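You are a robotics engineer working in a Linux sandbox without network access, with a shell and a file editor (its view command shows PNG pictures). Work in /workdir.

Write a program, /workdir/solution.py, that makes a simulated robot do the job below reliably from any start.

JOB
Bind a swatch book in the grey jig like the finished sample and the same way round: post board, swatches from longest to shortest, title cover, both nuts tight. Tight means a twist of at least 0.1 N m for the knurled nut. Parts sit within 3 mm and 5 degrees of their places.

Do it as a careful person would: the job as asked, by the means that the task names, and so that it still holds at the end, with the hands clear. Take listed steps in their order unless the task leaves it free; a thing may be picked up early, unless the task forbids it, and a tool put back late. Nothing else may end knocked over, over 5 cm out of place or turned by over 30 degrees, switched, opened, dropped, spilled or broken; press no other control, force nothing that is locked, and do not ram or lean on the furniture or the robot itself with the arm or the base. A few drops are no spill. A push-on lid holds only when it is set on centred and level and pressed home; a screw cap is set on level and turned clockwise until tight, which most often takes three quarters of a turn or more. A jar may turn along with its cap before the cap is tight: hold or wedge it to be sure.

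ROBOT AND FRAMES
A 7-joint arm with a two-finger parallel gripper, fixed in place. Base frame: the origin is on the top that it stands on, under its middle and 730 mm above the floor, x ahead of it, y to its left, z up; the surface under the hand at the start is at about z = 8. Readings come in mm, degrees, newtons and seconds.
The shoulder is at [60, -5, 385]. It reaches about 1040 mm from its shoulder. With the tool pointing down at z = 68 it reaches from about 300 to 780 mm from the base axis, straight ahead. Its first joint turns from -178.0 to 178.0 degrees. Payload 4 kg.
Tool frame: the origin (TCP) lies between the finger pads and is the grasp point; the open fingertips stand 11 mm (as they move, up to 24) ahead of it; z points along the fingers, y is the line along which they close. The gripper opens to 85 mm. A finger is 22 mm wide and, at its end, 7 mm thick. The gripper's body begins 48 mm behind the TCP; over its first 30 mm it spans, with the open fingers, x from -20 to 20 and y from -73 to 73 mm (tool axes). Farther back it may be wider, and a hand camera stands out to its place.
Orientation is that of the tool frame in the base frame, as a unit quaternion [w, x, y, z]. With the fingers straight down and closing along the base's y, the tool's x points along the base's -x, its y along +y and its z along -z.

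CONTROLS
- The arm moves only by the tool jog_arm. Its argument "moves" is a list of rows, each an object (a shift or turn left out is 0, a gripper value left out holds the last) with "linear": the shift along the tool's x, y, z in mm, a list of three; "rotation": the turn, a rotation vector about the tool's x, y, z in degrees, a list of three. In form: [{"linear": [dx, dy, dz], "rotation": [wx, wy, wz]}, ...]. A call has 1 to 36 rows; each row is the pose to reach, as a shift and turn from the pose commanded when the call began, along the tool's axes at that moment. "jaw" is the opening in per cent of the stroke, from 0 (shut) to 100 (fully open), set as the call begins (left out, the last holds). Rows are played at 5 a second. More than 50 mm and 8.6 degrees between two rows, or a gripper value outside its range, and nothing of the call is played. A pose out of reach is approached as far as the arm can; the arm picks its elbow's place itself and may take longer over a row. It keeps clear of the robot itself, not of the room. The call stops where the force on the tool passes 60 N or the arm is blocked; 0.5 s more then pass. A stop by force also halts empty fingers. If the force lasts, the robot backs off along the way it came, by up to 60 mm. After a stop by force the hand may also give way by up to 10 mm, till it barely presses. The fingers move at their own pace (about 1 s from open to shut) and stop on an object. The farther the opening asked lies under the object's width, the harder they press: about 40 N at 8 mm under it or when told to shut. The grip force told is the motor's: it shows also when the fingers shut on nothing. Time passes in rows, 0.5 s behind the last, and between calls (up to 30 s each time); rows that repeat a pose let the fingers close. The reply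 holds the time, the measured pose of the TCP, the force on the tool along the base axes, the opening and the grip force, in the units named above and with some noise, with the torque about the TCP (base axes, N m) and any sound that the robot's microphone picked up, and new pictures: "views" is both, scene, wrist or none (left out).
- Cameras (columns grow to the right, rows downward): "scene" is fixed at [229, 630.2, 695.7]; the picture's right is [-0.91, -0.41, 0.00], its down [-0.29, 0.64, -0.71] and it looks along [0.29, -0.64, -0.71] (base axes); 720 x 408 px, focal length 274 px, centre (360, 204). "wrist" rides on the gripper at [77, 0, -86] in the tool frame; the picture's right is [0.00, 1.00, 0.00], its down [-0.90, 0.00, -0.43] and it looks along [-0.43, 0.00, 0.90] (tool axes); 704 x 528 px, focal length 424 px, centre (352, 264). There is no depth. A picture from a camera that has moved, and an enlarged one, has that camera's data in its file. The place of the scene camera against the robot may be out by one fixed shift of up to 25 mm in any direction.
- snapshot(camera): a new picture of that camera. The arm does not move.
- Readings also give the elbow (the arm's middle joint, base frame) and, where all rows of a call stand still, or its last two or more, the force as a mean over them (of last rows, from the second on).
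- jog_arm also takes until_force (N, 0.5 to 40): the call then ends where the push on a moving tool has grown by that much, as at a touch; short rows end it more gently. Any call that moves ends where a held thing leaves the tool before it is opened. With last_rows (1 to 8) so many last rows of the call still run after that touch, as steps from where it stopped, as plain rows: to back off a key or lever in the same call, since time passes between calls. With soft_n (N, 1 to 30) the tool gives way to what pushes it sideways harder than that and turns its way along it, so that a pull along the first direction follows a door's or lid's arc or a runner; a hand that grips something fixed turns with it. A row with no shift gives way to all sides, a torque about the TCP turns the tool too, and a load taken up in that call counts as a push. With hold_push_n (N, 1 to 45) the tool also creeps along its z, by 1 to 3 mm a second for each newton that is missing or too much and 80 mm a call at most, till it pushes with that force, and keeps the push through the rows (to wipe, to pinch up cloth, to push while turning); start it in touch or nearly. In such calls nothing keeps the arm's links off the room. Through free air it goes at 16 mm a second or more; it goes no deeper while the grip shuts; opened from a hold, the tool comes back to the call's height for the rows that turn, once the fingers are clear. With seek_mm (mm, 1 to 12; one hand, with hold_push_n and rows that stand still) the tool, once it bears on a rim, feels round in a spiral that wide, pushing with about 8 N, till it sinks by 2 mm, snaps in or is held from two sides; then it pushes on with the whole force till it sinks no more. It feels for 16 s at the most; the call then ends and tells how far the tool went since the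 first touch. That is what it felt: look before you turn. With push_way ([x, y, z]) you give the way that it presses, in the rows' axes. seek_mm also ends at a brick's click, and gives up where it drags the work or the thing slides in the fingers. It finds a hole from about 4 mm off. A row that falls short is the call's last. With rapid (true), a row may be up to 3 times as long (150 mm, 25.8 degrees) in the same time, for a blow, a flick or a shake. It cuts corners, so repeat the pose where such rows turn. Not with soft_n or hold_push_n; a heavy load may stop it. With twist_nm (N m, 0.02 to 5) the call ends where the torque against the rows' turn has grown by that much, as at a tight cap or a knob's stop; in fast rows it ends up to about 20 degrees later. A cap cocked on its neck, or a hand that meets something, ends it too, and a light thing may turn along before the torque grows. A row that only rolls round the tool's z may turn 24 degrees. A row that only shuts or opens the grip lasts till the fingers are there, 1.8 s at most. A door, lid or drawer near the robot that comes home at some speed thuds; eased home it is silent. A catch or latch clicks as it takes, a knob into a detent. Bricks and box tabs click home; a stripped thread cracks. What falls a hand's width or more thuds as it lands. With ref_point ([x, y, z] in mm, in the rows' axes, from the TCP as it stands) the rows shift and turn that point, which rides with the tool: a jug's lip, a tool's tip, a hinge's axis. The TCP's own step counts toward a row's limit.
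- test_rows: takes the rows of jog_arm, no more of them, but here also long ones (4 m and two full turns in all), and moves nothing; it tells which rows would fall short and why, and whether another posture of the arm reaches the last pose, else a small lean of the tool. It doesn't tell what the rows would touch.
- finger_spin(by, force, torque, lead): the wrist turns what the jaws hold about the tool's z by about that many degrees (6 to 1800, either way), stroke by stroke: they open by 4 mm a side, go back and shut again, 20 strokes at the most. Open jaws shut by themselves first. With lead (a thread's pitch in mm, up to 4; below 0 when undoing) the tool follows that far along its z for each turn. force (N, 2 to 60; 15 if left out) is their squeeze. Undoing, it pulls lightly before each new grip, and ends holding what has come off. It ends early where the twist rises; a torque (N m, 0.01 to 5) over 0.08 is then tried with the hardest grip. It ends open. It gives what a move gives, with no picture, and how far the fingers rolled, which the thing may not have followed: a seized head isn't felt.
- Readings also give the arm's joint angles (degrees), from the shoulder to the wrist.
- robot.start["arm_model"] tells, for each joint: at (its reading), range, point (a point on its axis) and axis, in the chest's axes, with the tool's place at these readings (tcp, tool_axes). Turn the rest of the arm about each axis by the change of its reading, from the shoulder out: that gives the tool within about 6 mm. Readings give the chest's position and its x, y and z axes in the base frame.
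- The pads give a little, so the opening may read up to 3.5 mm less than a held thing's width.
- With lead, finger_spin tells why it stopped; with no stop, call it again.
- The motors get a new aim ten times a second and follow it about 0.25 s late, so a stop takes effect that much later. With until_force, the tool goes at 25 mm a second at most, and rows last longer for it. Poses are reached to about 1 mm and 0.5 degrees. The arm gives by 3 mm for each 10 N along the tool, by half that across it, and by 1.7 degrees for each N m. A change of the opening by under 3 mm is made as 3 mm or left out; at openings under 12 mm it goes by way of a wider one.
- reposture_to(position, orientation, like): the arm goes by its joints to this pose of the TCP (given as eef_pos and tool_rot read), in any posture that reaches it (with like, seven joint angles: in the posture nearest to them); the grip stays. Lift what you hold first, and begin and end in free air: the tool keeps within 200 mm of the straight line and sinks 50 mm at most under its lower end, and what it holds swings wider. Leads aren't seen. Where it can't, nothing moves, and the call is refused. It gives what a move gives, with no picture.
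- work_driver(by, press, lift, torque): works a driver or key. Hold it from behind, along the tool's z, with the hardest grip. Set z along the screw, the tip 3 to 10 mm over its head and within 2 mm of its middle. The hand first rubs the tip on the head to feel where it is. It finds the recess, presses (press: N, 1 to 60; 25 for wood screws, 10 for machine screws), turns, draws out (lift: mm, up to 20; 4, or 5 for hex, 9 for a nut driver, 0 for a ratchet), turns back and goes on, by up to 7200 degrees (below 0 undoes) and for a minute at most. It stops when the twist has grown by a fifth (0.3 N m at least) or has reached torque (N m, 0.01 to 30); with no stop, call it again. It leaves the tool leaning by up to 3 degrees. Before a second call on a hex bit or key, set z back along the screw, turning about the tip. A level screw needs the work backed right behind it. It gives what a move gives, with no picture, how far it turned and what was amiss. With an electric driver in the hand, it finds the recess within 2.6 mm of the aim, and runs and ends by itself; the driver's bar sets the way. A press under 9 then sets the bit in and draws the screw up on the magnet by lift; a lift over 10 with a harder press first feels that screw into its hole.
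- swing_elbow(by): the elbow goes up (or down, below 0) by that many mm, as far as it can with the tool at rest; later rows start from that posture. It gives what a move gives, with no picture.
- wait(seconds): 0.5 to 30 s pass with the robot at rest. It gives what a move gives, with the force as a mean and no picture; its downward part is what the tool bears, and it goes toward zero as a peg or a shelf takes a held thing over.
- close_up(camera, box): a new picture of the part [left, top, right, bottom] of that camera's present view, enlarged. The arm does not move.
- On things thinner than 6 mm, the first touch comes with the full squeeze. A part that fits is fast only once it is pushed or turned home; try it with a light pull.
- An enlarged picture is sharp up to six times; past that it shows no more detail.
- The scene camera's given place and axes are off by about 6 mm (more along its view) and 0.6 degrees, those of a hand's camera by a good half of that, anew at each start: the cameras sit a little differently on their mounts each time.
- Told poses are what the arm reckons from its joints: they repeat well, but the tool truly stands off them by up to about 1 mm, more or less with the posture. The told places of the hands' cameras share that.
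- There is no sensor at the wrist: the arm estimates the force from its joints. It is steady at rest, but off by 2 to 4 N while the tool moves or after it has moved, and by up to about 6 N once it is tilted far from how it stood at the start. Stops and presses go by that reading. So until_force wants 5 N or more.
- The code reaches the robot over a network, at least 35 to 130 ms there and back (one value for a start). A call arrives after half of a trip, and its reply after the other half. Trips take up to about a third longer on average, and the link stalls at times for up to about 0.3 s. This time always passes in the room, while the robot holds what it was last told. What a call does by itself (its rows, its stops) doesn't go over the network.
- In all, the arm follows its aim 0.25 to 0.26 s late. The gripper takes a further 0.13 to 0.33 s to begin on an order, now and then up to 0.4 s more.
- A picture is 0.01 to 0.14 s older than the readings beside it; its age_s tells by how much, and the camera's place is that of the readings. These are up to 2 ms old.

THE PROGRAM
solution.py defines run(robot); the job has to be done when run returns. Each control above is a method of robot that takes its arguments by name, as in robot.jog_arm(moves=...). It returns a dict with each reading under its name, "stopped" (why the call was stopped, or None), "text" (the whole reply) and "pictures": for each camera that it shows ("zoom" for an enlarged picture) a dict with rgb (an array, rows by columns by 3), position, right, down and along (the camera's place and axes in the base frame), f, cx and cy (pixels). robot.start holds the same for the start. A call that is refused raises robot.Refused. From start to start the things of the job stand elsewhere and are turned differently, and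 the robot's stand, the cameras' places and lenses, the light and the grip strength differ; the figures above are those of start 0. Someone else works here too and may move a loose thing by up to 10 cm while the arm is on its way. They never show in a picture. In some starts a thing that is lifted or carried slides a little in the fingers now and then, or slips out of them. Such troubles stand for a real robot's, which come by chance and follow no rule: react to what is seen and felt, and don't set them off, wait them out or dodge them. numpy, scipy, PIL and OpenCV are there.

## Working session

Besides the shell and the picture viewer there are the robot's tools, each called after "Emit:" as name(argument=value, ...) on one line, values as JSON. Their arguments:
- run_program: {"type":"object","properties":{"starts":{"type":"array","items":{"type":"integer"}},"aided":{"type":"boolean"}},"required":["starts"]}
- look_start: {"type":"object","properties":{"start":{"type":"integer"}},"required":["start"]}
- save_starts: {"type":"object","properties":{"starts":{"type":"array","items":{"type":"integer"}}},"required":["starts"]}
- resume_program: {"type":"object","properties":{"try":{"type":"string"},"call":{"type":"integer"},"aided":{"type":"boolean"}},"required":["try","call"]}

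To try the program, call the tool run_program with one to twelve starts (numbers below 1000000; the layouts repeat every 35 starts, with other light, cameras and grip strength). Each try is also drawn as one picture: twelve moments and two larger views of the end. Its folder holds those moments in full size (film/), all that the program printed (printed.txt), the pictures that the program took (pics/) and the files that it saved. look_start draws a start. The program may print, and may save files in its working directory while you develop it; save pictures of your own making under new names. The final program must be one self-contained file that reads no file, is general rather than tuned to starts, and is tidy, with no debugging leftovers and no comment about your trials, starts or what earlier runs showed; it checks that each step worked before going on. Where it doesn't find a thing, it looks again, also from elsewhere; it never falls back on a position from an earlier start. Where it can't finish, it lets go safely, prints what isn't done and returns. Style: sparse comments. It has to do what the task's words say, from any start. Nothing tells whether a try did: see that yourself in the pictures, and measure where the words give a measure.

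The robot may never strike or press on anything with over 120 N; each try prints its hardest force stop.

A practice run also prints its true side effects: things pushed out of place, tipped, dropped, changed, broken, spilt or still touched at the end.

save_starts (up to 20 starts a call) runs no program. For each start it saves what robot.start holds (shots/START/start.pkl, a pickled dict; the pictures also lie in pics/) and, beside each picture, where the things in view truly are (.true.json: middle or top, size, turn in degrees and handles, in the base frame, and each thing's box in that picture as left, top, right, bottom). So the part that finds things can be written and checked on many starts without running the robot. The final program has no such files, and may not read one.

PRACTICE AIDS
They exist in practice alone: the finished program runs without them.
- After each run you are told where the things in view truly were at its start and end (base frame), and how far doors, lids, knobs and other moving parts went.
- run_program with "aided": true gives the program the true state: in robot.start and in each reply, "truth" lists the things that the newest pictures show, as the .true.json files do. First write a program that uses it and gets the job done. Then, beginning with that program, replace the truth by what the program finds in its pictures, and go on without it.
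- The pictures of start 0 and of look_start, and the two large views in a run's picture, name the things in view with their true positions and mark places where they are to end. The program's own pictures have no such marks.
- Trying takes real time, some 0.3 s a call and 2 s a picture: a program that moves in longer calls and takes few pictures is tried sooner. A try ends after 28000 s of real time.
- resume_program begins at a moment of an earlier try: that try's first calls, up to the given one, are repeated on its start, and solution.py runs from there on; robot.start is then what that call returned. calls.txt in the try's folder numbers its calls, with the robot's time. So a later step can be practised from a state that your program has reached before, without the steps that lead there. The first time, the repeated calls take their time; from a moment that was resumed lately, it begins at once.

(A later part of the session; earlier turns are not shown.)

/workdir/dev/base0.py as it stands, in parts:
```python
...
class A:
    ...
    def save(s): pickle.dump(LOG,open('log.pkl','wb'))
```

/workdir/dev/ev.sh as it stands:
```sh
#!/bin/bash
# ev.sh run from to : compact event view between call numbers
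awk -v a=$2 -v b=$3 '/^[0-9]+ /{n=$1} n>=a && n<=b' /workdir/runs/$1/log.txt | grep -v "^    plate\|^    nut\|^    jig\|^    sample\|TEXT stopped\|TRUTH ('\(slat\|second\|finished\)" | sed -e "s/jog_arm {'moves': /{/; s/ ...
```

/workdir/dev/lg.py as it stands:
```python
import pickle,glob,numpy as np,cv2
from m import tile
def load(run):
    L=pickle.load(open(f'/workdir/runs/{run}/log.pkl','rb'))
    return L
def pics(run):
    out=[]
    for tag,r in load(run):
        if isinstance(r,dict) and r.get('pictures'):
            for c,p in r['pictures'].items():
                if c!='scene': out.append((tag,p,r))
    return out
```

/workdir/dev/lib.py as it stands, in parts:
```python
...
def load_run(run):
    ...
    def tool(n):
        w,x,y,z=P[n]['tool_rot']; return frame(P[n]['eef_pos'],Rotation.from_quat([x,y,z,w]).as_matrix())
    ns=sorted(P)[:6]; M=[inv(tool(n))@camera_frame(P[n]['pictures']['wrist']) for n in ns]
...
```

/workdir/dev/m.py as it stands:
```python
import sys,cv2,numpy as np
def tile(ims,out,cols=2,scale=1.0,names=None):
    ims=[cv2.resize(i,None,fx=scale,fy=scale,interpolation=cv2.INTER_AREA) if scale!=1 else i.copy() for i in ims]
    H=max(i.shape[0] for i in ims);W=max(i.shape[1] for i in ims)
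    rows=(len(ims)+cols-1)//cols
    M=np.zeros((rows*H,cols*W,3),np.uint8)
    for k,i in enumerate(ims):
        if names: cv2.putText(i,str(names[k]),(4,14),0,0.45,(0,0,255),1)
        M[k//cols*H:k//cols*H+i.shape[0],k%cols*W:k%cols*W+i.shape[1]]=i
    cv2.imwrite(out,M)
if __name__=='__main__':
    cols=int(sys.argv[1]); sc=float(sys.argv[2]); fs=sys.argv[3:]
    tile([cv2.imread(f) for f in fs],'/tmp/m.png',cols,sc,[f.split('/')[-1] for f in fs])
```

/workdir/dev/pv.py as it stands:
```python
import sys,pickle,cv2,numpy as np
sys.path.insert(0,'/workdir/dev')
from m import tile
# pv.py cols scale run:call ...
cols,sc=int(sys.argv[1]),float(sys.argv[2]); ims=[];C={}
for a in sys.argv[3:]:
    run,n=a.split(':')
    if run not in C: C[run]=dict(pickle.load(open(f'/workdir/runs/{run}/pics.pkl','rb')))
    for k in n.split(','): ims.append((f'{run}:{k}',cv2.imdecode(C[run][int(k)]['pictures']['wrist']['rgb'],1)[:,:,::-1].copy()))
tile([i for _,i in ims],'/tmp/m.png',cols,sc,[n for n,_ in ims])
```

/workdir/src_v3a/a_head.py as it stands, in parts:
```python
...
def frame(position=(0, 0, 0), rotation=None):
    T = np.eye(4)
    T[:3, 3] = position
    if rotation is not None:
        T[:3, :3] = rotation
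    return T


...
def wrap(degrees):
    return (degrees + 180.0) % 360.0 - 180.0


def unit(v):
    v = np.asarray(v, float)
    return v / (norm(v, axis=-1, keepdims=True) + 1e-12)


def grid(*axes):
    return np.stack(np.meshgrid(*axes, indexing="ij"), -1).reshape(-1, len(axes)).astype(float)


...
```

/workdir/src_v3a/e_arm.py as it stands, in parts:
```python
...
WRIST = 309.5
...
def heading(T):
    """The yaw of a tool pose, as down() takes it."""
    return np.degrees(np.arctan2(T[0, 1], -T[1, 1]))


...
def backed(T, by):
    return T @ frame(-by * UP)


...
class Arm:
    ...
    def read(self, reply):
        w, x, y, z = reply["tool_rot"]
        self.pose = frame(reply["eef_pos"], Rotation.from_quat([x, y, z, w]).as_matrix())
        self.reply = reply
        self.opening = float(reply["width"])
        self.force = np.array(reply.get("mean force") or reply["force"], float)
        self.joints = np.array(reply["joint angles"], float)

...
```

```bash
cd /workdir && awk '/^[0-9]+ /{n=$1} n>=106 && n<=135' runs/018_start33/log.txt | grep -v "TEXT\|TRUTH ('\(slat\|second\|finished\)" | sed -e "s/jog_arm {'moves': /{/; s/ M \[[^]]*\]//; s/ q \[[^]]*\]//; s/  */ /g" | cut -c1-150 | head -70; python3 -c "
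import pickle
print([k for k,_ in pickle.load(open('runs/018_start33/pics.pkl','rb')) if 100<k<140])"
```

```text
106 {3, 'jaw': 56.9} t 229.0 [549.4, -159.9, 91.7] F [-0.2, -0.6, -1.1] w 48.5 0.0 
## TROUBLE ('green swatch',) the arm stopped: INJECTED the held thing left the tool
107 {2} t 230.0 [555.5, -159.5, 111.1] F [0.3, -1.2, -0.3] w 48.5 0.1 
108 {1} t 230.8 [554.6, -159.8, 135.4] F [-1.1, -1.3, -1.7] w 48.5 0.0 
109 {8, 'jaw': 100.0, 'views': 'wrist'} t 232.9 [529.7, -160.0, 230.4] F [3.0, 0.3, 1.2] w 85.2 0.0 
 TRUTH ('paper swatch', (144.0, 54.0, 4.0)) ([530.0, -76.0, 2.0], 180.0, 180, [0.0, 5.0])
 plate green swatch [554.4 -76.22 0.31 0. -0.3 -0.41] 0.37 [0.89, 0.92, 0.92, 0.87, 0.11, 0.0] 0.98
 plate green swatch [504.41 -75.82 -0.02 0.03 0.27 179.59] 0.33 [0.92, 0.89, 0.87, 0.92, 0.07, 0.0] 0.98
 plate green swatch [554.41 -76.09 -0.15 0.09 0.02 -0.32] 0.38 [0.89, 0.92, 0.92, 0.87, 0.11, 0.0] 0.98
 plate green swatch [504.43 -75.76 -0.19 -0.05 -0.05 179.67] 0.32 [0.92, 0.89, 0.87, 0.92, 0.07, 0.0] 0.98
 plate green swatch [554.42 -76.04 -0.35 0.3 0.17 -0.29] 0.37 [0.89, 0.92, 0.92, 0.87, 0.11, 0.0] 0.98
 plate green swatch [504.46 -75.69 -0.37 -0.08 -0.47 179.79] 0.32 [0.92, 0.89, 0.88, 0.92, 0.06, 0.0] 0.98
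 plate green swatch [554.42 -76.04 -0.34 0.3 0.16 -0.29] 0.37 [0.89, 0.92, 0.92, 0.87, 0.11, 0.0] 0.98
 plate green swatch [504.46 -75.7 -0.36 -0.12 -0.45 179.79] 0.32 [0.92, 0.89, 0.88, 0.92, 0.06, 0.0] 0.98
 plate green swatch [554.42 -76.05 -0.32 0.32 0.14 -0.3 ] 0.37 [0.89, 0.92, 0.92, 0.87, 0.11, 0.0] 0.98
 plate green swatch [504.47 -75.7 -0.37 -0.11 -0.48 179.8 ] 0.32 [0.92, 0.89, 0.88, 0.92, 0.06, 0.0] 0.98
 plate green swatch [554.42 -76.05 -0.3 0.31 0.13 -0.3 ] 0.37 [0.89, 0.92, 0.92, 0.87, 0.11, 0.0] 0.98
 plate green swatch [504.46 -75.7 -0.36 -0.11 -0.47 179.79] 0.32 [0.92, 0.89, 0.88, 0.92, 0.06, 0.0] 0.98
 plate green swatch [554.42 -76.07 -0.24 0.3 0.09 -0.31] 0.37 [0.89, 0.92, 0.92, 0.87, 0.11, 0.0] 0.98
 plate green swatch [504.46 -75.7 -0.34 -0.05 -0.44 179.78] 0.32 [0.92, 0.89, 0.88, 0.92, 0.06, 0.0] 0.98
 plate green swatch [554.42 -76.05 -0.33 0.32 0.15 -0.29] 0.37 [0.89, 0.92, 0.92, 0.87, 0.11, 0.0] 0.98
 plate green swatch [504.46 -75.69 -0.37 -0.08 -0.46 179.79] 0.32 [0.92, 0.89, 0.88, 0.92, 0.06, 0.0] 0.98
 plate green swatch [554.42 -76.05 -0.31 0.3 0.14 -0.29] 0.37 [0.89, 0.92, 0.92, 0.87, 0.11, 0.0] 0.98
 plate green swatch [504.46 -75.7 -0.34 -0.1 -0.42 179.77] 0.32 [0.92, 0.89, 0.88, 0.92, 0.06, 0.0] 0.98
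 plate green swatch [554.4 -76.17 0.01 0.79 -0.11 -0.36] 0.38 [0.89, 0.92, 0.92, 0.87, 0.11, 0.0] 0.98
110 {5, 'jaw': 100.0, 'views': 'wrist'} t 237.3 [479.9, -159.1, 230.4] F [3.2, -0.7, 2.2] w 85.2 0.1 
 plate green swatch [554.22 -76.37 0.04 0.07 -0.16 -0.38] 0.33 [0.89, 0.92, 0.92, 0.85, 0.08, 0.0] 0.98
 plate green swatch [504.24 -76. -0.15 -0.02 0.13 179.63] 0.35 [0.92, 0.89, 0.85, 0.92, 0.09, 0.0] 0.98
 plate green swatch [554.24 -76.34 -0.06 0.14 -0.04 -0.34] 0.34 [0.89, 0.92, 0.92, 0.85, 0.08, 0.0] 0.98
 plate green swatch [504.27 -76.01 -0.14 -0.09 0.01 179.66] 0.36 [0.92, 0.89, 0.85, 0.92, 0.09, 0.0] 0.98
 plate green swatch [554.23 -76.36 -0.03 0.41 -0.11 -0.36] 0.33 [0.89, 0.92, 0.92, 0.85, 0.08, 0.0] 0.98
 plate green swatch [504.27 -76.01 -0.14 -0.14 -0.02 179.67] 0.35 [0.92, 0.89, 0.85, 0.92, 0.09, 0.0] 0.98
 plate green swatch [554.25 -76.35 -0.09 0.51 0. -0.32] 0.34 [0.89, 0.92, 0.92, 0.85, 0.08, 0.0] 0.98
 plate green swatch [504.26 -76.01 -0.16 -0.14 0.02 179.66] 0.35 [0.92, 0.89, 0.86, 0.92, 0.09, 0.0] 0.98
 plate green swatch [554.22 -76.36 -0.01 0.36 -0.16 -0.37] 0.33 [0.89, 0.92, 0.92, 0.85, 0.08, 0.0] 0.98
 plate green swatch [504.26 -76. -0.17 -0.15 0.04 179.66] 0.35 [0.92, 0.89, 0.86, 0.92, 0.09, 0.0] 0.98
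 plate green swatch [554.26 -76.34 -0.11 0.51 0.04 -0.31] 0.34 [0.89, 0.92, 0.92, 0.85, 0.09, 0.0] 0.98
 plate green swatch [504.28 -76.01 -0.13 -0.17 -0.04 179.68] 0.35 [0.92, 0.89, 0.85, 0.92, 0.09, 0.0] 0.98
 plate green swatch [554.24 -76.35 -0.07 0.44 -0.05 -0.34] 0.34 [0.89, 0.92, 0.92, 0.85, 0.08, 0.0] 0.98
 plate green swatch [504.26 -76. -0.16 -0.12 0.02 179.66] 0.35 [0.92, 0.89, 0.86, 0.92, 0.09, 0.0] 0.98
 plate green swatch [554.26 -76.34 -0.11 0.51 0.04 -0.31] 0.34 [0.89, 0.92, 0.92, 0.85, 0.09, 0.0] 0.98
 plate green swatch [504.28 -76.01 -0.14 -0.17 -0.04 179.68] 0.35 [0.92, 0.89, 0.85, 0.92, 0.09, 0.0] 0.98
111 {9, 'jaw': 100.0, 'views': 'wrist'} t 242.5 [488.0, -79.8, 440.2] F [2.5, -0.7, 2.8] w 85.2 0.0 
 plate green swatch [554.59 -76.02 0.17 -0.04 -0.07 -0.25] 0.41 [0.9, 0.92, 0.92, 0.9, 0.13, 0.0] 0.98
 plate green swatch [504.56 -75.82 0.05 0.03 0. 179.77] 0.35 [0.92, 0.9, 0.9, 0.92, 0.08, 0.0] 0.98
 plate green swatch [554.59 -76. -0.93 -0.02 0.02 -0.26] 0.41 [0.9, 0.92, 0.92, 0.9, 0.13, 0.0] 0.98
 plate green swatch [504.59 -75.79 -1.05 0.02 -0.02 179.75] 0.35 [0.92, 0.9, 0.9, 0.92, 0.08, 0.0] 0.98
 plate green swatch [554.69 -76.05 -1.31 -1.1 1.35 -0.23] 0.41 [0.9, 0.92, 0.92, 0.9, 0.14, 0.0] 0.98
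 plate green swatch [504.67 -75.83 -0.67 0.64 -0.88 179.76] 0.35 [0.92, 0.9, 0.9, 0.92, 0.09, 0.0] 0.98
 plate green swatch [553.35 -75.77 7.67 -5.08 -8.93 0.09] 0.33 [0.81, 0.92, 0.65, 0.85, 0.1, 0.0] 0.98
 plate green swatch [554.69 -76.05 -1.31 -1.1 1.37 -0.23] 0.41 [0.9, 0.92, 0.92, 0.9, 0.13, 0.0] 0.98
 plate green swatch [504.67 -75.83 -0.67 0.63 -0.88 179.76] 0.35 [0.92, 0.9, 0.9, 0.92, 0.09, 0.0] 0.98
 plate green swatch [554.66 -76.05 -1.22 -1.08 0.95 -0.24] 0.41 [0.9, 0.92, 0.92, 0.9, 0.14, 0.0] 0.98
 plate green swatch [504.62 -75.83 -1.01 0.68 -0.37 179.75] 0.35 [0.92, 0.9, 0.9, 0.92, 0.08, 0.0] 0.98
 plate green swatch [554.68 -76.05 -1.26 -1.13 1.15 -0.24] 0.41 [0.9, 0.92, 0.92, 0.9, 0.14, 0.0] 0.98
 plate green swatch [504.64 -75.83 -0.84 0.69 -0.62 179.76] 0.35 [0.92, 0.9, 0.9, 0.92, 0.08, 0.0] 0.98
 plate green swatch [554.66 -76.05 -1.18 -1.12 0.84 -0.25] 0.41 [0.9, 0.92, 0.92, 0.9, 0.13, 0.0] 0.98
 plate green swatch [504.6 -75.82 -1.15 0.71 -0.12 179.75] 0.35 [0.92, 0.9, 0.9, 0.92, 0.08, 0.0] 0.98
 plate green swatch [554.27 -76.04 0.96 -0.32 -3.14 -0.3 ] 0.41 [0.9, 0.92, 0.92, 0.9, 0.13, 0.0] 0.98
 plate green swatch [504.4 -75.78 -2.04 0.08 2.38 179.72] 0.35 [0.92, 0.9, 0.9, 0.92, 0.08, 0.0] 0.98
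 plate green swatch [557.48 -76.67 21.41 -20.98 4.26 -0.12] 0.31 [0.49, 0.92, 0.9, 0.83, 0.11, 0.0] 0.92
 plate green swatch [553.46 -76.28 6.71 -3.31 -8.27 -0.38] 0.36 [0.81, 0.92, 0.92, 0.9, 0.1, 0.0] 0.98
 plate green swatch [504.28 -75.91 -1.89 2.16 4.18 179.72] 0.34 [0.92, 0.9, 0.9, 0.92, 0.08, 0.0] 0.98
 plate green swatch [554.69 -75.86 -1.3 2.39 1.3 -0.23] 0.41 [0.9, 0.92, 0.92, 0.9, 0.14, 0.0] 0.98
 plate green swatch [504.68 -75.64 -0.45 -2.68 -0.95 179.79] 0.34 [0.92, 0.9, 0.9, 0.87, 0.08, 0.0] 0.98
 plate green swatch [554.64 -76.15 -1.03 -3.44 0.54 -0.27] 0.41 [0.9, 0.92, 0.92, 0.85, 0.14, 0.0] 0.98
 plate green swatch [504.56 -75.89 -1.29 2.62 0.29 179.7 ] 0.34 [0.92, 0.9, 0.85, 0.92, 0.08, 0.0] 0.98
112 {9, 'jaw': 100.0, 'views': 'wrist'} t 248.0 [668.0, -79.8, 299.7] F [2.6, 0.7, 2.2] w 85.2 0.0 
 plate green swatch [554.87 -76.08 1.33 0.26 -0.47 -0.21] 0.34 [0.77, 0.91, 0.92, 0.9, 0.09, 0.0] 0.98
 plate green swatch [504.89 -75.88 0.96 -0.22 0.45 179.77] 0.38 [0.91, 0.75, 0.9, 0.92, 0.12, 0.0] 0.98
[103, 109, 110, 111, 112, 113, 114, 115, 116, 117, 118, 120, 121, 123, 124, 125, 126, 127, 129, 131, 132, 133, 134, 135, 137, 139]
```

```bash
cd /workdir && dev/ev.sh 018_start36 279 326 "paper swatch\|post board\|title cover" | head -80; grep -n "slat" runs/018_start36/log.txt | cut -c1-140 | tail -8; python3 -c "
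import pickle
print([k for k,_ in pickle.load(open('runs/018_start36/pics.pkl','rb')) if 278<k<326])"
```

```text
279 {4} [639.7, -58.4, 99.1] F [0, 0.7, 0.4] w 12.9 0.0 stopped in row 4: the held thing left the tool
280 {3, jaw: 29.9} [629.3, -8, 99.1] F [0.3, 0.4, -0.1] w 24.8 0.0 
281 {3, jaw: 16.3} [629.2, -7.8, 99.2] F [0.1, 0.4, -0.2] w 13.9 0.0 
## TROUBLE (0,) the arm stopped: INJECTED the held thing left the tool
282 {2} [629.2, -7.8, 119.2] F [1.3, -0.8, -0.4] w 13.9 0.1 
283 {1} [628.7, -8, 134.7] F [0.6, 1.6, -0.3] w 13.9 0.1 
284 {9, jaw: 70.4, V} [556.8, 125.7, 112.5] F [0.2, 0.2, 1.2] w 60.4 0.0 
285 {5, jaw: 70.4, V} [600.8, 125.3, 113] F [0.1, 0.8, -0.8] w 60.4 0.1 
## screwed [ 1.47 -0.43 9.51 -0. 0. 0. ] 0.11
286 {1} [601.5, 125.2, 135] F [0.1, 0.1, 1.1] w 60.4 0.1 
287 {8, jaw: 100, V} [608.5, -8, 230.1] F [-0.4, 0.8, -1.7] w 85.1 0.0 
 T ('knurled nut', (20, 19, 11)) ([627, -78, 10], 19, 90, [0, 19])
## nuts seen [ 627.11 -78.41 9.51 -176.45 89.99 -65.98]
## nut take [627.11 -78.41 26.41 180. 0. -69.53] 36.6
288 {14, jaw: 77.5, V} [626.5, -78.4, 136.2] F [1.4, -0.6, -0.3] w 66.3 0.1 
## hover nut [ 626.65 -78.44 9.45 -176.5 89.99 -66.75] 0.8
## nut take [626.65 -78.44 26.35 180. 0. -70.24] 45.3
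289 {3, jaw: 42.3} [627.1, -78.6, 86.1] F [1.3, 0.8, 0.8] w 36.3 0.0 
290 {4, V} [626.1, -79, 54.1] F [0.5, 0.1, -0.9] w 36.3 0.1 
## close nut [ 626.74 -78.74 9.81 -176.92 89.99 -67.32] 0.81
291 {3, jaw: 35.2} [626.7, -79.3, 47.3] F [-1.5, 0.3, 5.6] w 30.7 1.0 
292 {9, uf: 6.0} [626.8, -79.2, 47.4] F [-0.3, 0.5, 2.2] w 30.4 1.2 stopped in row 3: force
## TROUBLE (0,) something is in the way beside the nut
293 {2} [626.9, -79.5, 67.4] F [-1, -0.9, -0.7] w 30.4 0.1 
294 {3} [625.7, -79.2, 134.5] F [-0.2, -0.2, 1.2] w 30.4 0.0 
295 {14, jaw: 70.4, V} [556.6, 125.6, 112.6] F [0.9, 0.6, 1.3] w 60.4 0.0 
296 {5, jaw: 70.4, V} [601.4, 124.9, 113.1] F [2.3, 0.6, -0.5] w 60.4 0.1 
## screwed [ 1.17 0.41 8.39 0.06 -0.01 -0. ] 0.11
297 {1} [601.4, 125.3, 134.9] F [0.4, 1.9, 0.1] w 60.4 0.0 
298 {9, jaw: 100, V} [606.1, -79, 230.1] F [0.3, 1, 0] w 85.1 0.1 
## nuts seen [626.8 -78.12 9.57 -1.42 89.99 107.95]
## nut take [626.8 -78.12 26.47 180. 0. 109.37] 38.2
299 {19, jaw: 77.5, V} [626.8, -77.9, 136.3] F [0.2, 1.8, 0.5] w 66.3 0.1 
## hover nut [626.71 -78.25 9.53 -2.16 89.99 107.34] 0.81
## nut take [626.71 -78.25 26.43 180. 0. 109.49] 43.0
300 {3, jaw: 42.3} [626.2, -77.1, 85.8] F [0.4, 1.4, -0.1] w 36.3 0.0 
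 TEXT the upper arm leant on something, up to 5 N
301 {4, V} [627, -77.7, 53.8] F [1.8, -0.9, 0.6] w 36.3 0.1 
 TEXT the upper arm leant on something, up to 16 N
## close nut [626.65 -77.79 9.99 -4.22 89.99 105.64] 0.82
302 {3, jaw: 35.2} [625.4, -77.3, 47.3] F [-2.4, 0.9, 6.1] w 31.4 2.2 
 TEXT the upper arm leant on something, up to 13 N
303 {9, uf: 6.0} [625.5, -76.8, 47.4] F [0, 0.2, 2.3] w 30.4 1.1 stopped in row 3: force
 TEXT the upper arm leant on something, up to 8 N | stopped in row 3: force
## TROUBLE (0,) something is in the way beside the nut
304 {3} [626.1, -76.5, 65.5] F [0.8, -0.5, -0.1] w 30.4 0.0 
 TEXT the upper arm leant on something, up to 12 N
305 {3} [626.4, -77.6, 137.2] F [0.8, -1.5, 0.5] w 30.4 0.0 
 TEXT the upper arm leant on something, up to 22 N
306 {21, jaw: 70.4, V} [556.4, 125.3, 111.8] F [1, 1.4, -0.8] w 60.4 0.0 
307 {5, jaw: 70.4, V} [601.2, 125.7, 111.8] F [1.7, -0.4, -0.8] w 60.4 0.1 
## screwed [ 2.6 -0.69 6.44 0.02 0.04 -0. ] 0.12
308 {1} [600.8, 125.8, 134.1] F [0.4, 0.4, -0.7] w 60.4 0.0 
309 {9, jaw: 100, V} [604.8, -76.3, 229.4] F [0.1, 0.6, -0.3] w 85.1 0.1 
## nuts seen [626.78 -78.18 9.65 -8.84 89.99 100.6 ]
## nut take [623.43 -68.68 28.45 180. -28. -70.56] 43.6
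310 {14, jaw: 77.5, V} [605.8, -19.3, 125.2] F [-1.6, 2.1, 0.5] w 66.3 0.0 
## hover nut [626.62 -78.07 9.65 -7.94 89.99 101.42] 0.75
## nut take [ 623.28 -68.57 28.45 -180. -28. -70.63] 48.3
311 {3, jaw: 42.3} [612.2, -42.2, 87.2] F [-7.2, 2.6, 15.5] w 38.0 3.9 
312 {4, V} [632, -55.8, 82.9] F [-2.8, 0.2, -3.4] w 39.6 0.1 stopped in row 3: the force on the tool passed its limit at 64 N (the readings are from a
 TEXT stops so far: 1, the hardest at 64 N | stopped in row 3: the force on the tool passed its limit at 64 N (the readings are from after the stop)
 T ('knurled nut', (20, 19, 11)) ([664, -87, 10], 23, 90, [0, 19])
 T ('knurled nut', (20, 19, 11)) ([279, 359, 6], -96, 0, [0, 11])
## TROUBLE (0,) the arm stopped: stopped in row 3: the force on the tool passed its limit at 64 N (the readings are from after the stop)
313 {2} [629.5, -46.2, 103.6] F [-0.8, 1.4, -0.3] w 38.9 0.0 
 TEXT stops so far: 1, the hardest at 64 N
314 {2} [629.3, -46.4, 134.9] F [-1.5, 1.2, -0.8] w 38.9 0.1 
 TEXT stops so far: 1, the hardest at 64 N
315 {14, jaw: 70.4, V} [557.3, 125.5, 112.8] F [-0.4, -0.9, -1.8] w 60.1 0.0 
 TEXT stops so far: 1, the hardest at 64 N
316 {5, jaw: 70.4, V} [601.8, 125.6, 113] F [0.7, 0.4, 0.4] w 60.1 0.1 
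 TEXT stops so far: 1, the hardest at 64 N
## screwed [ 0.77 -0.67 8.37 0.04 -0.03 -0. ] 0.11
317 {1} [601.7, 125.7, 135.1] F [0.1, 0.9, 0] w 60.1 0.1 
 TEXT stops so far: 1, the hardest at 64 N
318 {9, jaw: 100, V} [613.1, -56.1, 229] F [0.2, 0.9, 0.2] w 84.8 0.1 
 TEXT stops so far: 1, the hardest at 64 N
## nuts seen [ 664.69 -87.52 9.45 -178.59 89.97 -64.89]
## nut take [664.69 -87.52 26.35 180. 0. -66.3 ] 0.6
2212:      TRUTH ('slat rest', (68.0, 330.0, 8.0)) ([760.0, 191.0, 4.0], 168.0, 0, [0.0, 8.0])
2213:      TRUTH ('slat rest', (68.0, 330.0, 8.0)) ([308.0, 156.0, 4.0], -171.0, 0, [0.0, 8.0])
2224:      TRUTH ('slat rest', (68.0, 330.0, 8.0)) ([760.0, 191.0, 4.0], 168.0, 0, [0.0, 8.0])
2225:      TRUTH ('slat rest', (68.0, 330.0, 8.0)) ([308.0, 156.0, 4.0], -171.0, 0, [0.0, 8.0])
2242:      TRUTH ('slat rest', (68.0, 330.0, 8.0)) ([760.0, 191.0, 4.0], 168.0, 0, [0.0, 8.0])
2243:      TRUTH ('slat rest', (68.0, 330.0, 8.0)) ([308.0, 156.0, 4.0], -171.0, 0, [0.0, 8.0])
2285:      TRUTH ('slat rest', (68.0, 330.0, 8.0)) ([760.0, 191.0, 4.0], 168.0, 0, [0.0, 8.0])
2289:      TRUTH ('slat rest', (68.0, 330.0, 8.0)) ([308.0, 156.0, 4.0], -171.0, 0, [0.0, 8.0])
[284, 285, 287, 288, 290, 295, 296, 298, 299, 301, 306, 307, 309, 310, 312, 315, 316, 318, 319, 321]
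```

```bash
cd /workdir && python3 dev/pv.py 3 0.7 018_start36:287,288,290,310,312,318; cat runs/018_start36/printed.txt | tail -5; grep -c "leant" runs/01[4-8]_*/log.txt | grep -v ":0"
```

```text
The swatch book is bound and both nuts are tight.
runs/018_start36/log.txt:6
```

View /tmp/m.png

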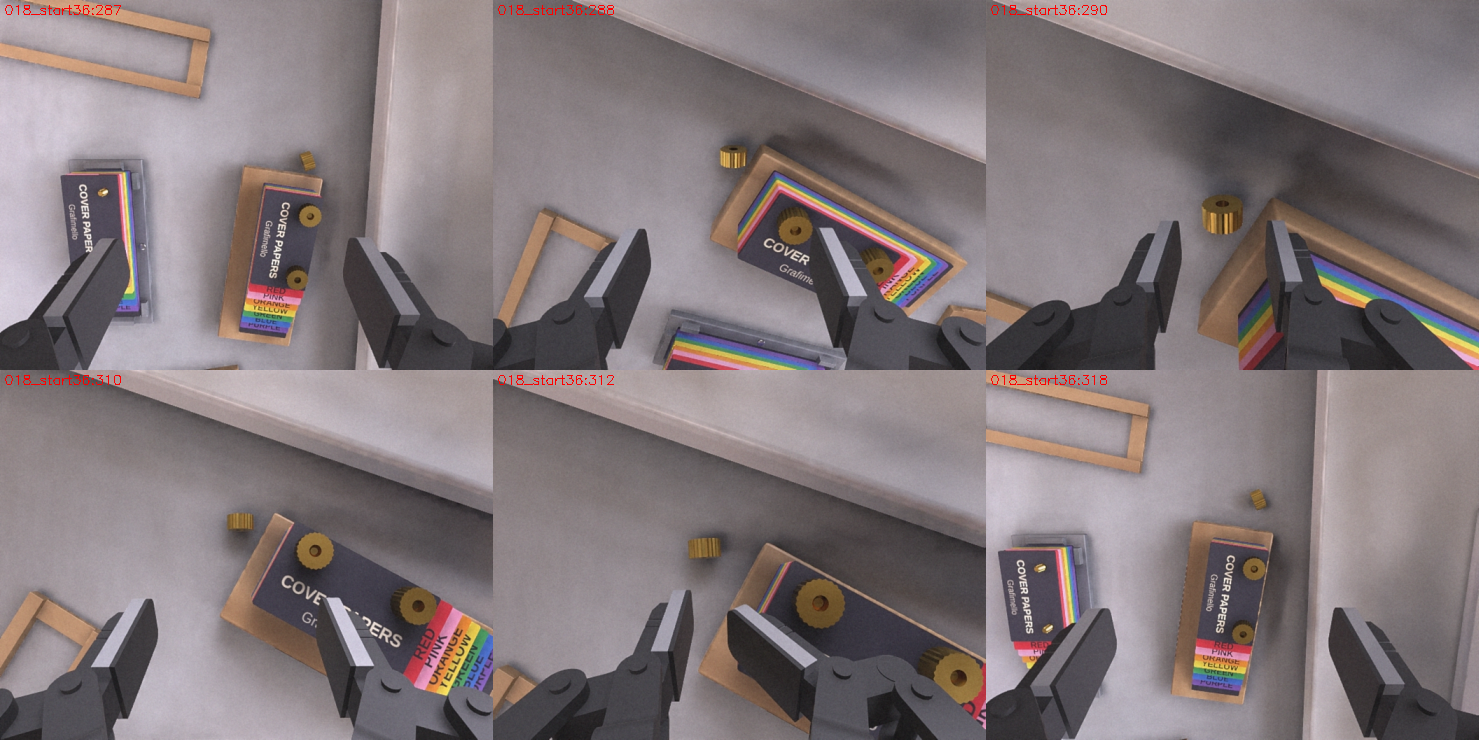

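```bash
cd /workdir && cat > dev/t_elbow.py <<'EOF'
import pickle,glob,re,numpy as np,sys
np.set_printoptions(suppress=True,precision=0,linewidth=200)
P=dict(pickle.load(open('/workdir/runs/018_start36/pics.pkl','rb')))
for n in (287,288,290,295,298,299,301,306,309,310): print(n,P[n]['eef_pos'],'elbow',P[n]['elbow'],np.array(P[n]['joint angles']))
for d in sorted(glob.glob('/workdir/runs/01[78]_*')):
    P=dict(pickle.load(open(d+'/pics.pkl','rb')))
    E=np.array([p['elbow'] for p in P.values()]); log=open(d+'/log.txt').read()
    m=re.search(r'## ledge (.*)',log)
    print(d[-11:],E.min(0),E.max(0),re.sub(r'\s+',' ',m.group(1))[:100] if m else '')
EOF
python3 dev/t_elbow.py
```

```text
287 [608.5, -8.0, 230.1] elbow [293.0, -64.1, 729.0] [-14.  35. -20.  97.  20.  36. -16.]
288 [626.5, -78.4, 136.2] elbow [385.2, -56.0, 646.0] [ -9.  52.  -2.  78.   2.  50. -63.]
290 [626.1, -79.0, 54.1] elbow [418.2, -57.8, 599.0] [ -8.  60.  -1.  79.   1.  42. -63.]
295 [556.6, 125.6, 112.6] elbow [379.0, 17.9, 659.0] [  4.  50. -16.  92.  19.  41. -30.]
298 [606.1, -79.0, 230.1] elbow [282.0, -107.0, 725.8] [-24.  36. -22.  96.  19.  36.  -7.]
299 [626.8, -77.9, 136.3] elbow [372.9, -188.1, 594.8] [-30.  61. -45.  77.  45.  61.  87.]
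301 [627.0, -77.7, 53.8] elbow [398.1, -190.9, 547.0] [-28.  68. -42.  78.  50.  53.  84.]
306 [556.4, 125.3, 111.8] elbow [379.2, 19.2, 659.1] [  4.  50. -16.  92.  19.  41. -30.]
309 [604.8, -76.3, 229.4] elbow [282.0, -105.1, 726.1] [-24.  36. -22.  97.  19.  36.  -7.]
310 [605.8, -19.3, 125.2] elbow [356.1, 161.0, 636.0] [ 30.  53.  27.  94.  12.  34. -93.]
017_start15 [  35. -237.  511.] [456.  49. 805.] [(array([ 866.39, -440.97, 0. , 0. , 0. , -89.92]), np.float64(20.0))]
017_start17 [ 35. -49. 515.] [452. 249. 806.] [(array([ 824.51, -190.4 , 0. , 0. , 0. , -90. ]), np.float64(22.0))]
017_start20 [ 35. -99. 523.] [454. 254. 805.] [(array([ 793.57, -191.23, 0. , 0. , 0. , -89.95]), np.float64(20.0))]
017_start21 [  34. -128.  509.] [459. 197. 805.] [(array([ 873.07, -241.26, 0. , 0. , 0. , -90.06]), np.float64(20.0))]
017_start24 [ 36. -48. 336.] [458. 409. 806.] [(array([ 812.8 , -140.89, 0. , 0. , 0. , -89.95]), np.float64(20.0))]
017_start26 [ 34. -70. 343.] [461. 395. 805.] [(array([ 860.13, -141.13, 0. , 0. , 0. , -89.96]), np.float64(20.0))]
017_start27 [ 34. -93. 499.] [465. 244. 805.] [(array([ 728.76, -191.37, 0. , 0. , 0. , -89.97]), np.float64(20.0))]
017_start28 [ 36. -58. 508.] [458. 222. 805.] [(array([ 875.6 , -139.9 , 0. , 0. , 0. , -89.96]), np.float64(20.0))]
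017_start29 [  35. -273.  513.] [457. 211. 805.] [(array([ 827.18, -392.32, 0. , 0. , 0. , -90.08]), np.float64(20.0))]
017_start30 [  36. -105.  499.] [465. 249. 805.] [(array([ 874.88, -141.44, 0. , 0. , 0. , -90.01]), np.float64(20.0))]
017_start31 [ 36. -39. 504.] [462. 243. 805.] [(array([ 831.77, -139.36, 0. , 0. , 0. , -89.86]), np.float64(20.0))]
017_start32 [ 35. -39. 514.] [461. 224. 805.] [(array([ 835.5 , -139.49, 0. , 0. , 0. , -89.93]), np.float64(20.0))]
018_start24 [ 35. -74. 509.] [450. 251. 806.] [(array([ 826.63, -140.75, 0. , 0. , 0. , -89.93]), np.float64(20.0))]
018_start26 [ 35. -70. 457.] [469. 272. 805.] [(array([ 858.61, -140.7 , 0. , 0. , 0. , -89.91]), np.float64(20.0))]
018_start27 [ 35. -33. 497.] [465. 220. 805.] [(array([ 871.12, -191.49, 0. , 0. , 0. , -89.99]), np.float64(20.0))]
018_start32 [ 35. -35. 516.] [458. 224. 805.] [(array([ 835.5 , -139.53, 0. , 0. , 0. , -89.93]), np.float64(20.0))]
018_start33 [  34. -241.  456.] [460. 227. 806.] [(array([ 834.28, -440.4 , 0. , 0. , 0. , -89.98]), np.float64(20.0))]
018_start34 [ 35. -96. 507.] [455. 229. 805.] [(array([ 816.97, -140.27, 0. , 0. , 0. , -90. ]), np.float64(20.0))]
018_start35 [  35. -117.  299.] [460. 398. 805.] [(array([ 857.85, -240.39, 0. , 0. , 0. , -89.9 ]), np.float64(20.0))]
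018_start36 [  35. -191.  278.] [469. 384. 805.] [(array([ 866.76, -141.52, 0. , 0. , 0. , -89.98]), np.float64(20.0))]
018_start37 [ 35. -49. 502.] [464. 245. 805.] [(array([ 331.93, -141.32, 0. , 0. , 0. , -89.95]), np.float64(20.0))]
018_start38 [ 36. -57. 509.] [462. 217. 805.] [(array([ 834.47, -141.02, 0. , 0. , 0. , -90.02]), np.float64(20.0))]
018_start39 [ 35. -34. 506.] [454. 217. 805.] [(array([ 872.43, -140.31, 0. , 0. , 0. , -89.93]), np.float64(20.0))]
018_start40 [ 34. -54. 662.] [353. 120. 805.] 
```

View /workdir/runs/018_start36/pics/000_scene.png

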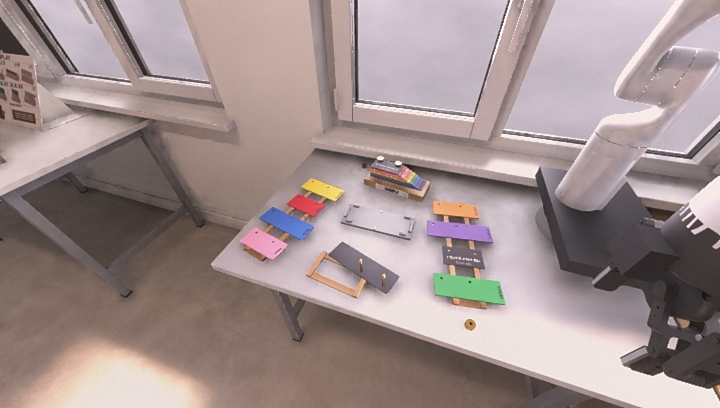

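```bash
cd /workdir/dev && cat > t_elbow.py <<'EOF'
from lib import *
import matplotlib; matplotlib.use('Agg'); import matplotlib.pyplot as plt
X=[]
for d in sorted(glob.glob('/workdir/runs/01[678]_*')):
    P=dict(pickle.load(open(d+'/pics.pkl','rb')))
    m=re.search(r'## ledge \[\(array\(\[(.*?)\]',open(d+'/log.txt').read())
    ly=float(m.group(1).split(',')[1]) if m else -999
    for n,p in P.items():
        w,x,y,z=p['tool_rot']; T=frame(p['eef_pos'],Rotation.from_quat([x,y,z,w]).as_matrix())
        sh=np.array([60,-5,385.]); W=backed(T,WRIST)[:3,3]-sh; E=np.array(p['elbow'])-sh
        b=np.degrees(np.arctan2(*(T[:3,3]-sh)[1::-1])); roll=wrap(heading(T)-b)
        u=unit(W[:2]); lat=u[0]*E[1]-u[1]*E[0]
        X.append((roll,lat,p['elbow'][1]-ly,p['joint angles'][4],p['joint angles'][2],p['eef_pos'][1]-ly,W[1]+sh[1]-ly,norm(W),int(d[-2:] if d[-2].isdigit() else d[-1]),n))
X=np.array(X); np.save('/tmp/el.npy',X)
f,a=plt.subplots(1,2,figsize=(14,6)); a[0].scatter(X[:,0],X[:,1],c=X[:,7],s=5); a[0].grid(); a[0].set_xlabel('roll'); a[0].set_ylabel('lateral')
k=X[:,2]<200; a[1].scatter(X[k,6],X[k,2],c=X[k,0],s=8,cmap='jet'); a[1].grid(); a[1].set_xlabel('wrist-ledge'); a[1].set_ylabel('elbow-ledge'); plt.tight_layout(); plt.savefig('/tmp/m.png',dpi=80)
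print(X[np.argsort(X[:,2])[:12]])
EOF
python3 t_elbow.py
```

```text
Traceback (most recent call last):
  File "/workdir/dev/t_elbow.py", line 2, in <module>
    import matplotlib; matplotlib.use('Agg'); import matplotlib.pyplot as plt
    ^^^^^^^^^^^^^^^^^
ModuleNotFoundError: No module named 'matplotlib'
```

View /tmp/m.png

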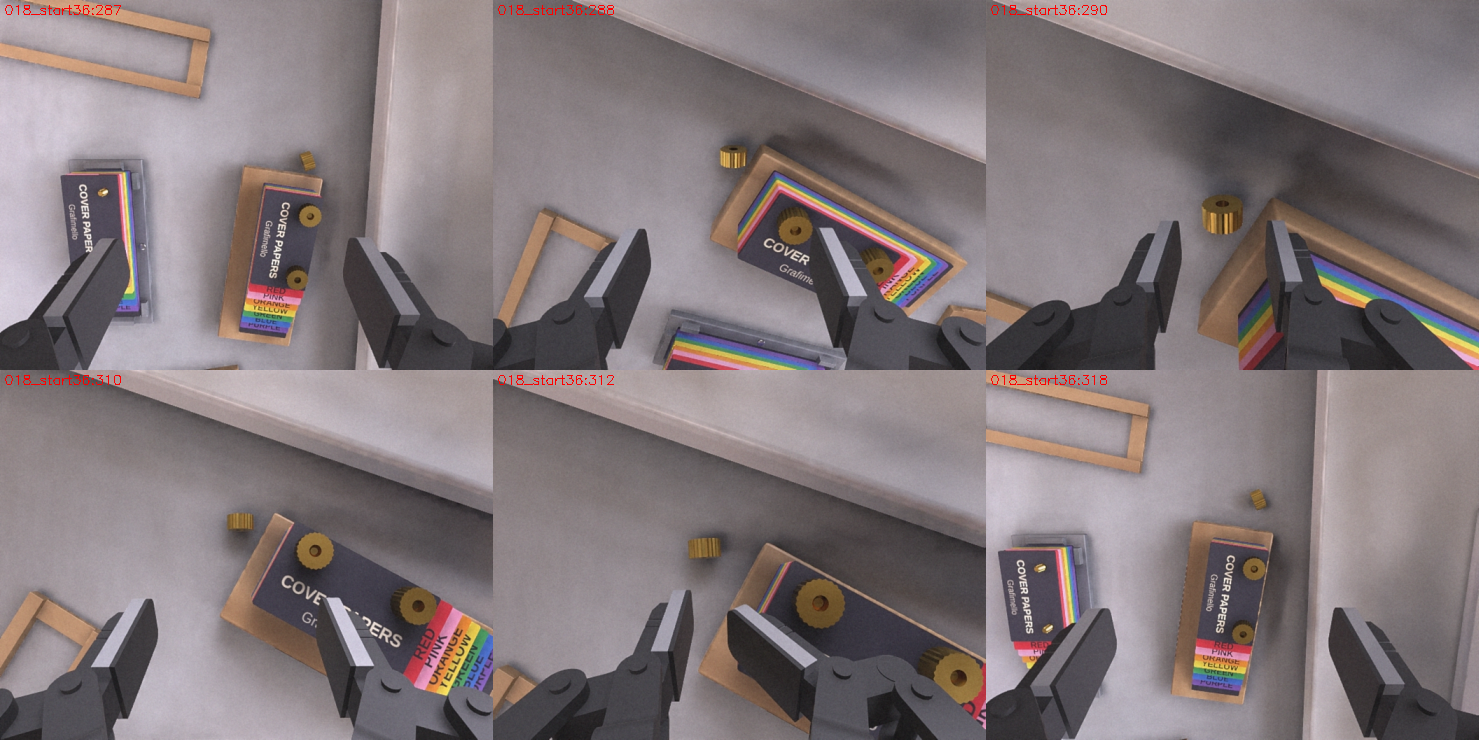

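```bash
cd /workdir/dev && sed -i '/matplotlib/d; /plt\./d' t_elbow.py && cat >> t_elbow.py <<'EOF'
ok=abs(X[:,3])<85
for r in range(-150,150,20):
    k=ok&(X[:,0]>=r)&(X[:,0]<r+20)
    if k.sum(): print(r,k.sum(),np.percentile(X[k,1],[0,5,50,95,100]).round())
EOF
python3 t_elbow.py
```

```text
[[ 116.52 -141.23  -49.38   49.9   -41.5    63.82   63.67  571.22   36.    301.  ]
 [ 116.55 -141.37  -46.58   45.    -45.1    63.62   63.12  574.4    36.    299.  ]
 [  75.23  -71.03    8.62   21.5   -21.6    34.52   34.85  561.83   36.    366.  ]
 [   7.73  -65.5    34.52   19.1   -22.5    62.52   61.91  491.89   36.    298.  ]
 [   7.67  -65.52   36.42   19.1   -22.2    65.22   65.67  491.8    36.    309.  ]
 [  50.42 -145.83   36.44   44.6   -43.3   211.34  210.73  515.05   30.    201.  ]
 [ -15.15  -75.8    44.27   12.    -21.8   144.87  114.19  337.79   34.    116.  ]
 [  50.39 -142.07   45.44   50.6   -37.6   211.64  211.03  512.22   30.    203.  ]
 [   5.07  -57.5    53.62   17.2   -19.6    85.42   84.97  496.48   36.    318.  ]
 [  -0.03  -50.01   54.52   17.4   -14.7    84.02   84.02  615.14   36.    337.  ]
 [  -0.16  -51.25   55.52   16.6   -16.6    84.12   84.12  618.31   36.    335.  ]
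 [  11.16  -26.19   61.52    2.5    -8.4    34.42   35.49  480.27   36.    367.  ]]
-130 2 [ 8.  8. 14. 19. 20.]
-110 34 [ 0.  1. 18. 25. 26.]
-90 29 [-12. -10.  32.  95. 100.]
-70 102 [-56. -36.  -7. 197. 221.]
-50 239 [-99. -69. -22.  11.  65.]
-30 1682 [-96. -63. -26.   8. 132.]
-10 876 [-111.  -73.  -15.  186.  222.]
10 253 [-77. -57.   6. 158. 208.]
30 29 [-111.  -99.  -10.   17.   27.]
50 53 [-146. -139.  -94.   -9.   22.]
70 27 [-134. -134. -111.  -69.  -37.]
90 13 [-147. -147. -135.  -26.  -23.]
110 2 [-141. -141. -141. -141. -141.]
```

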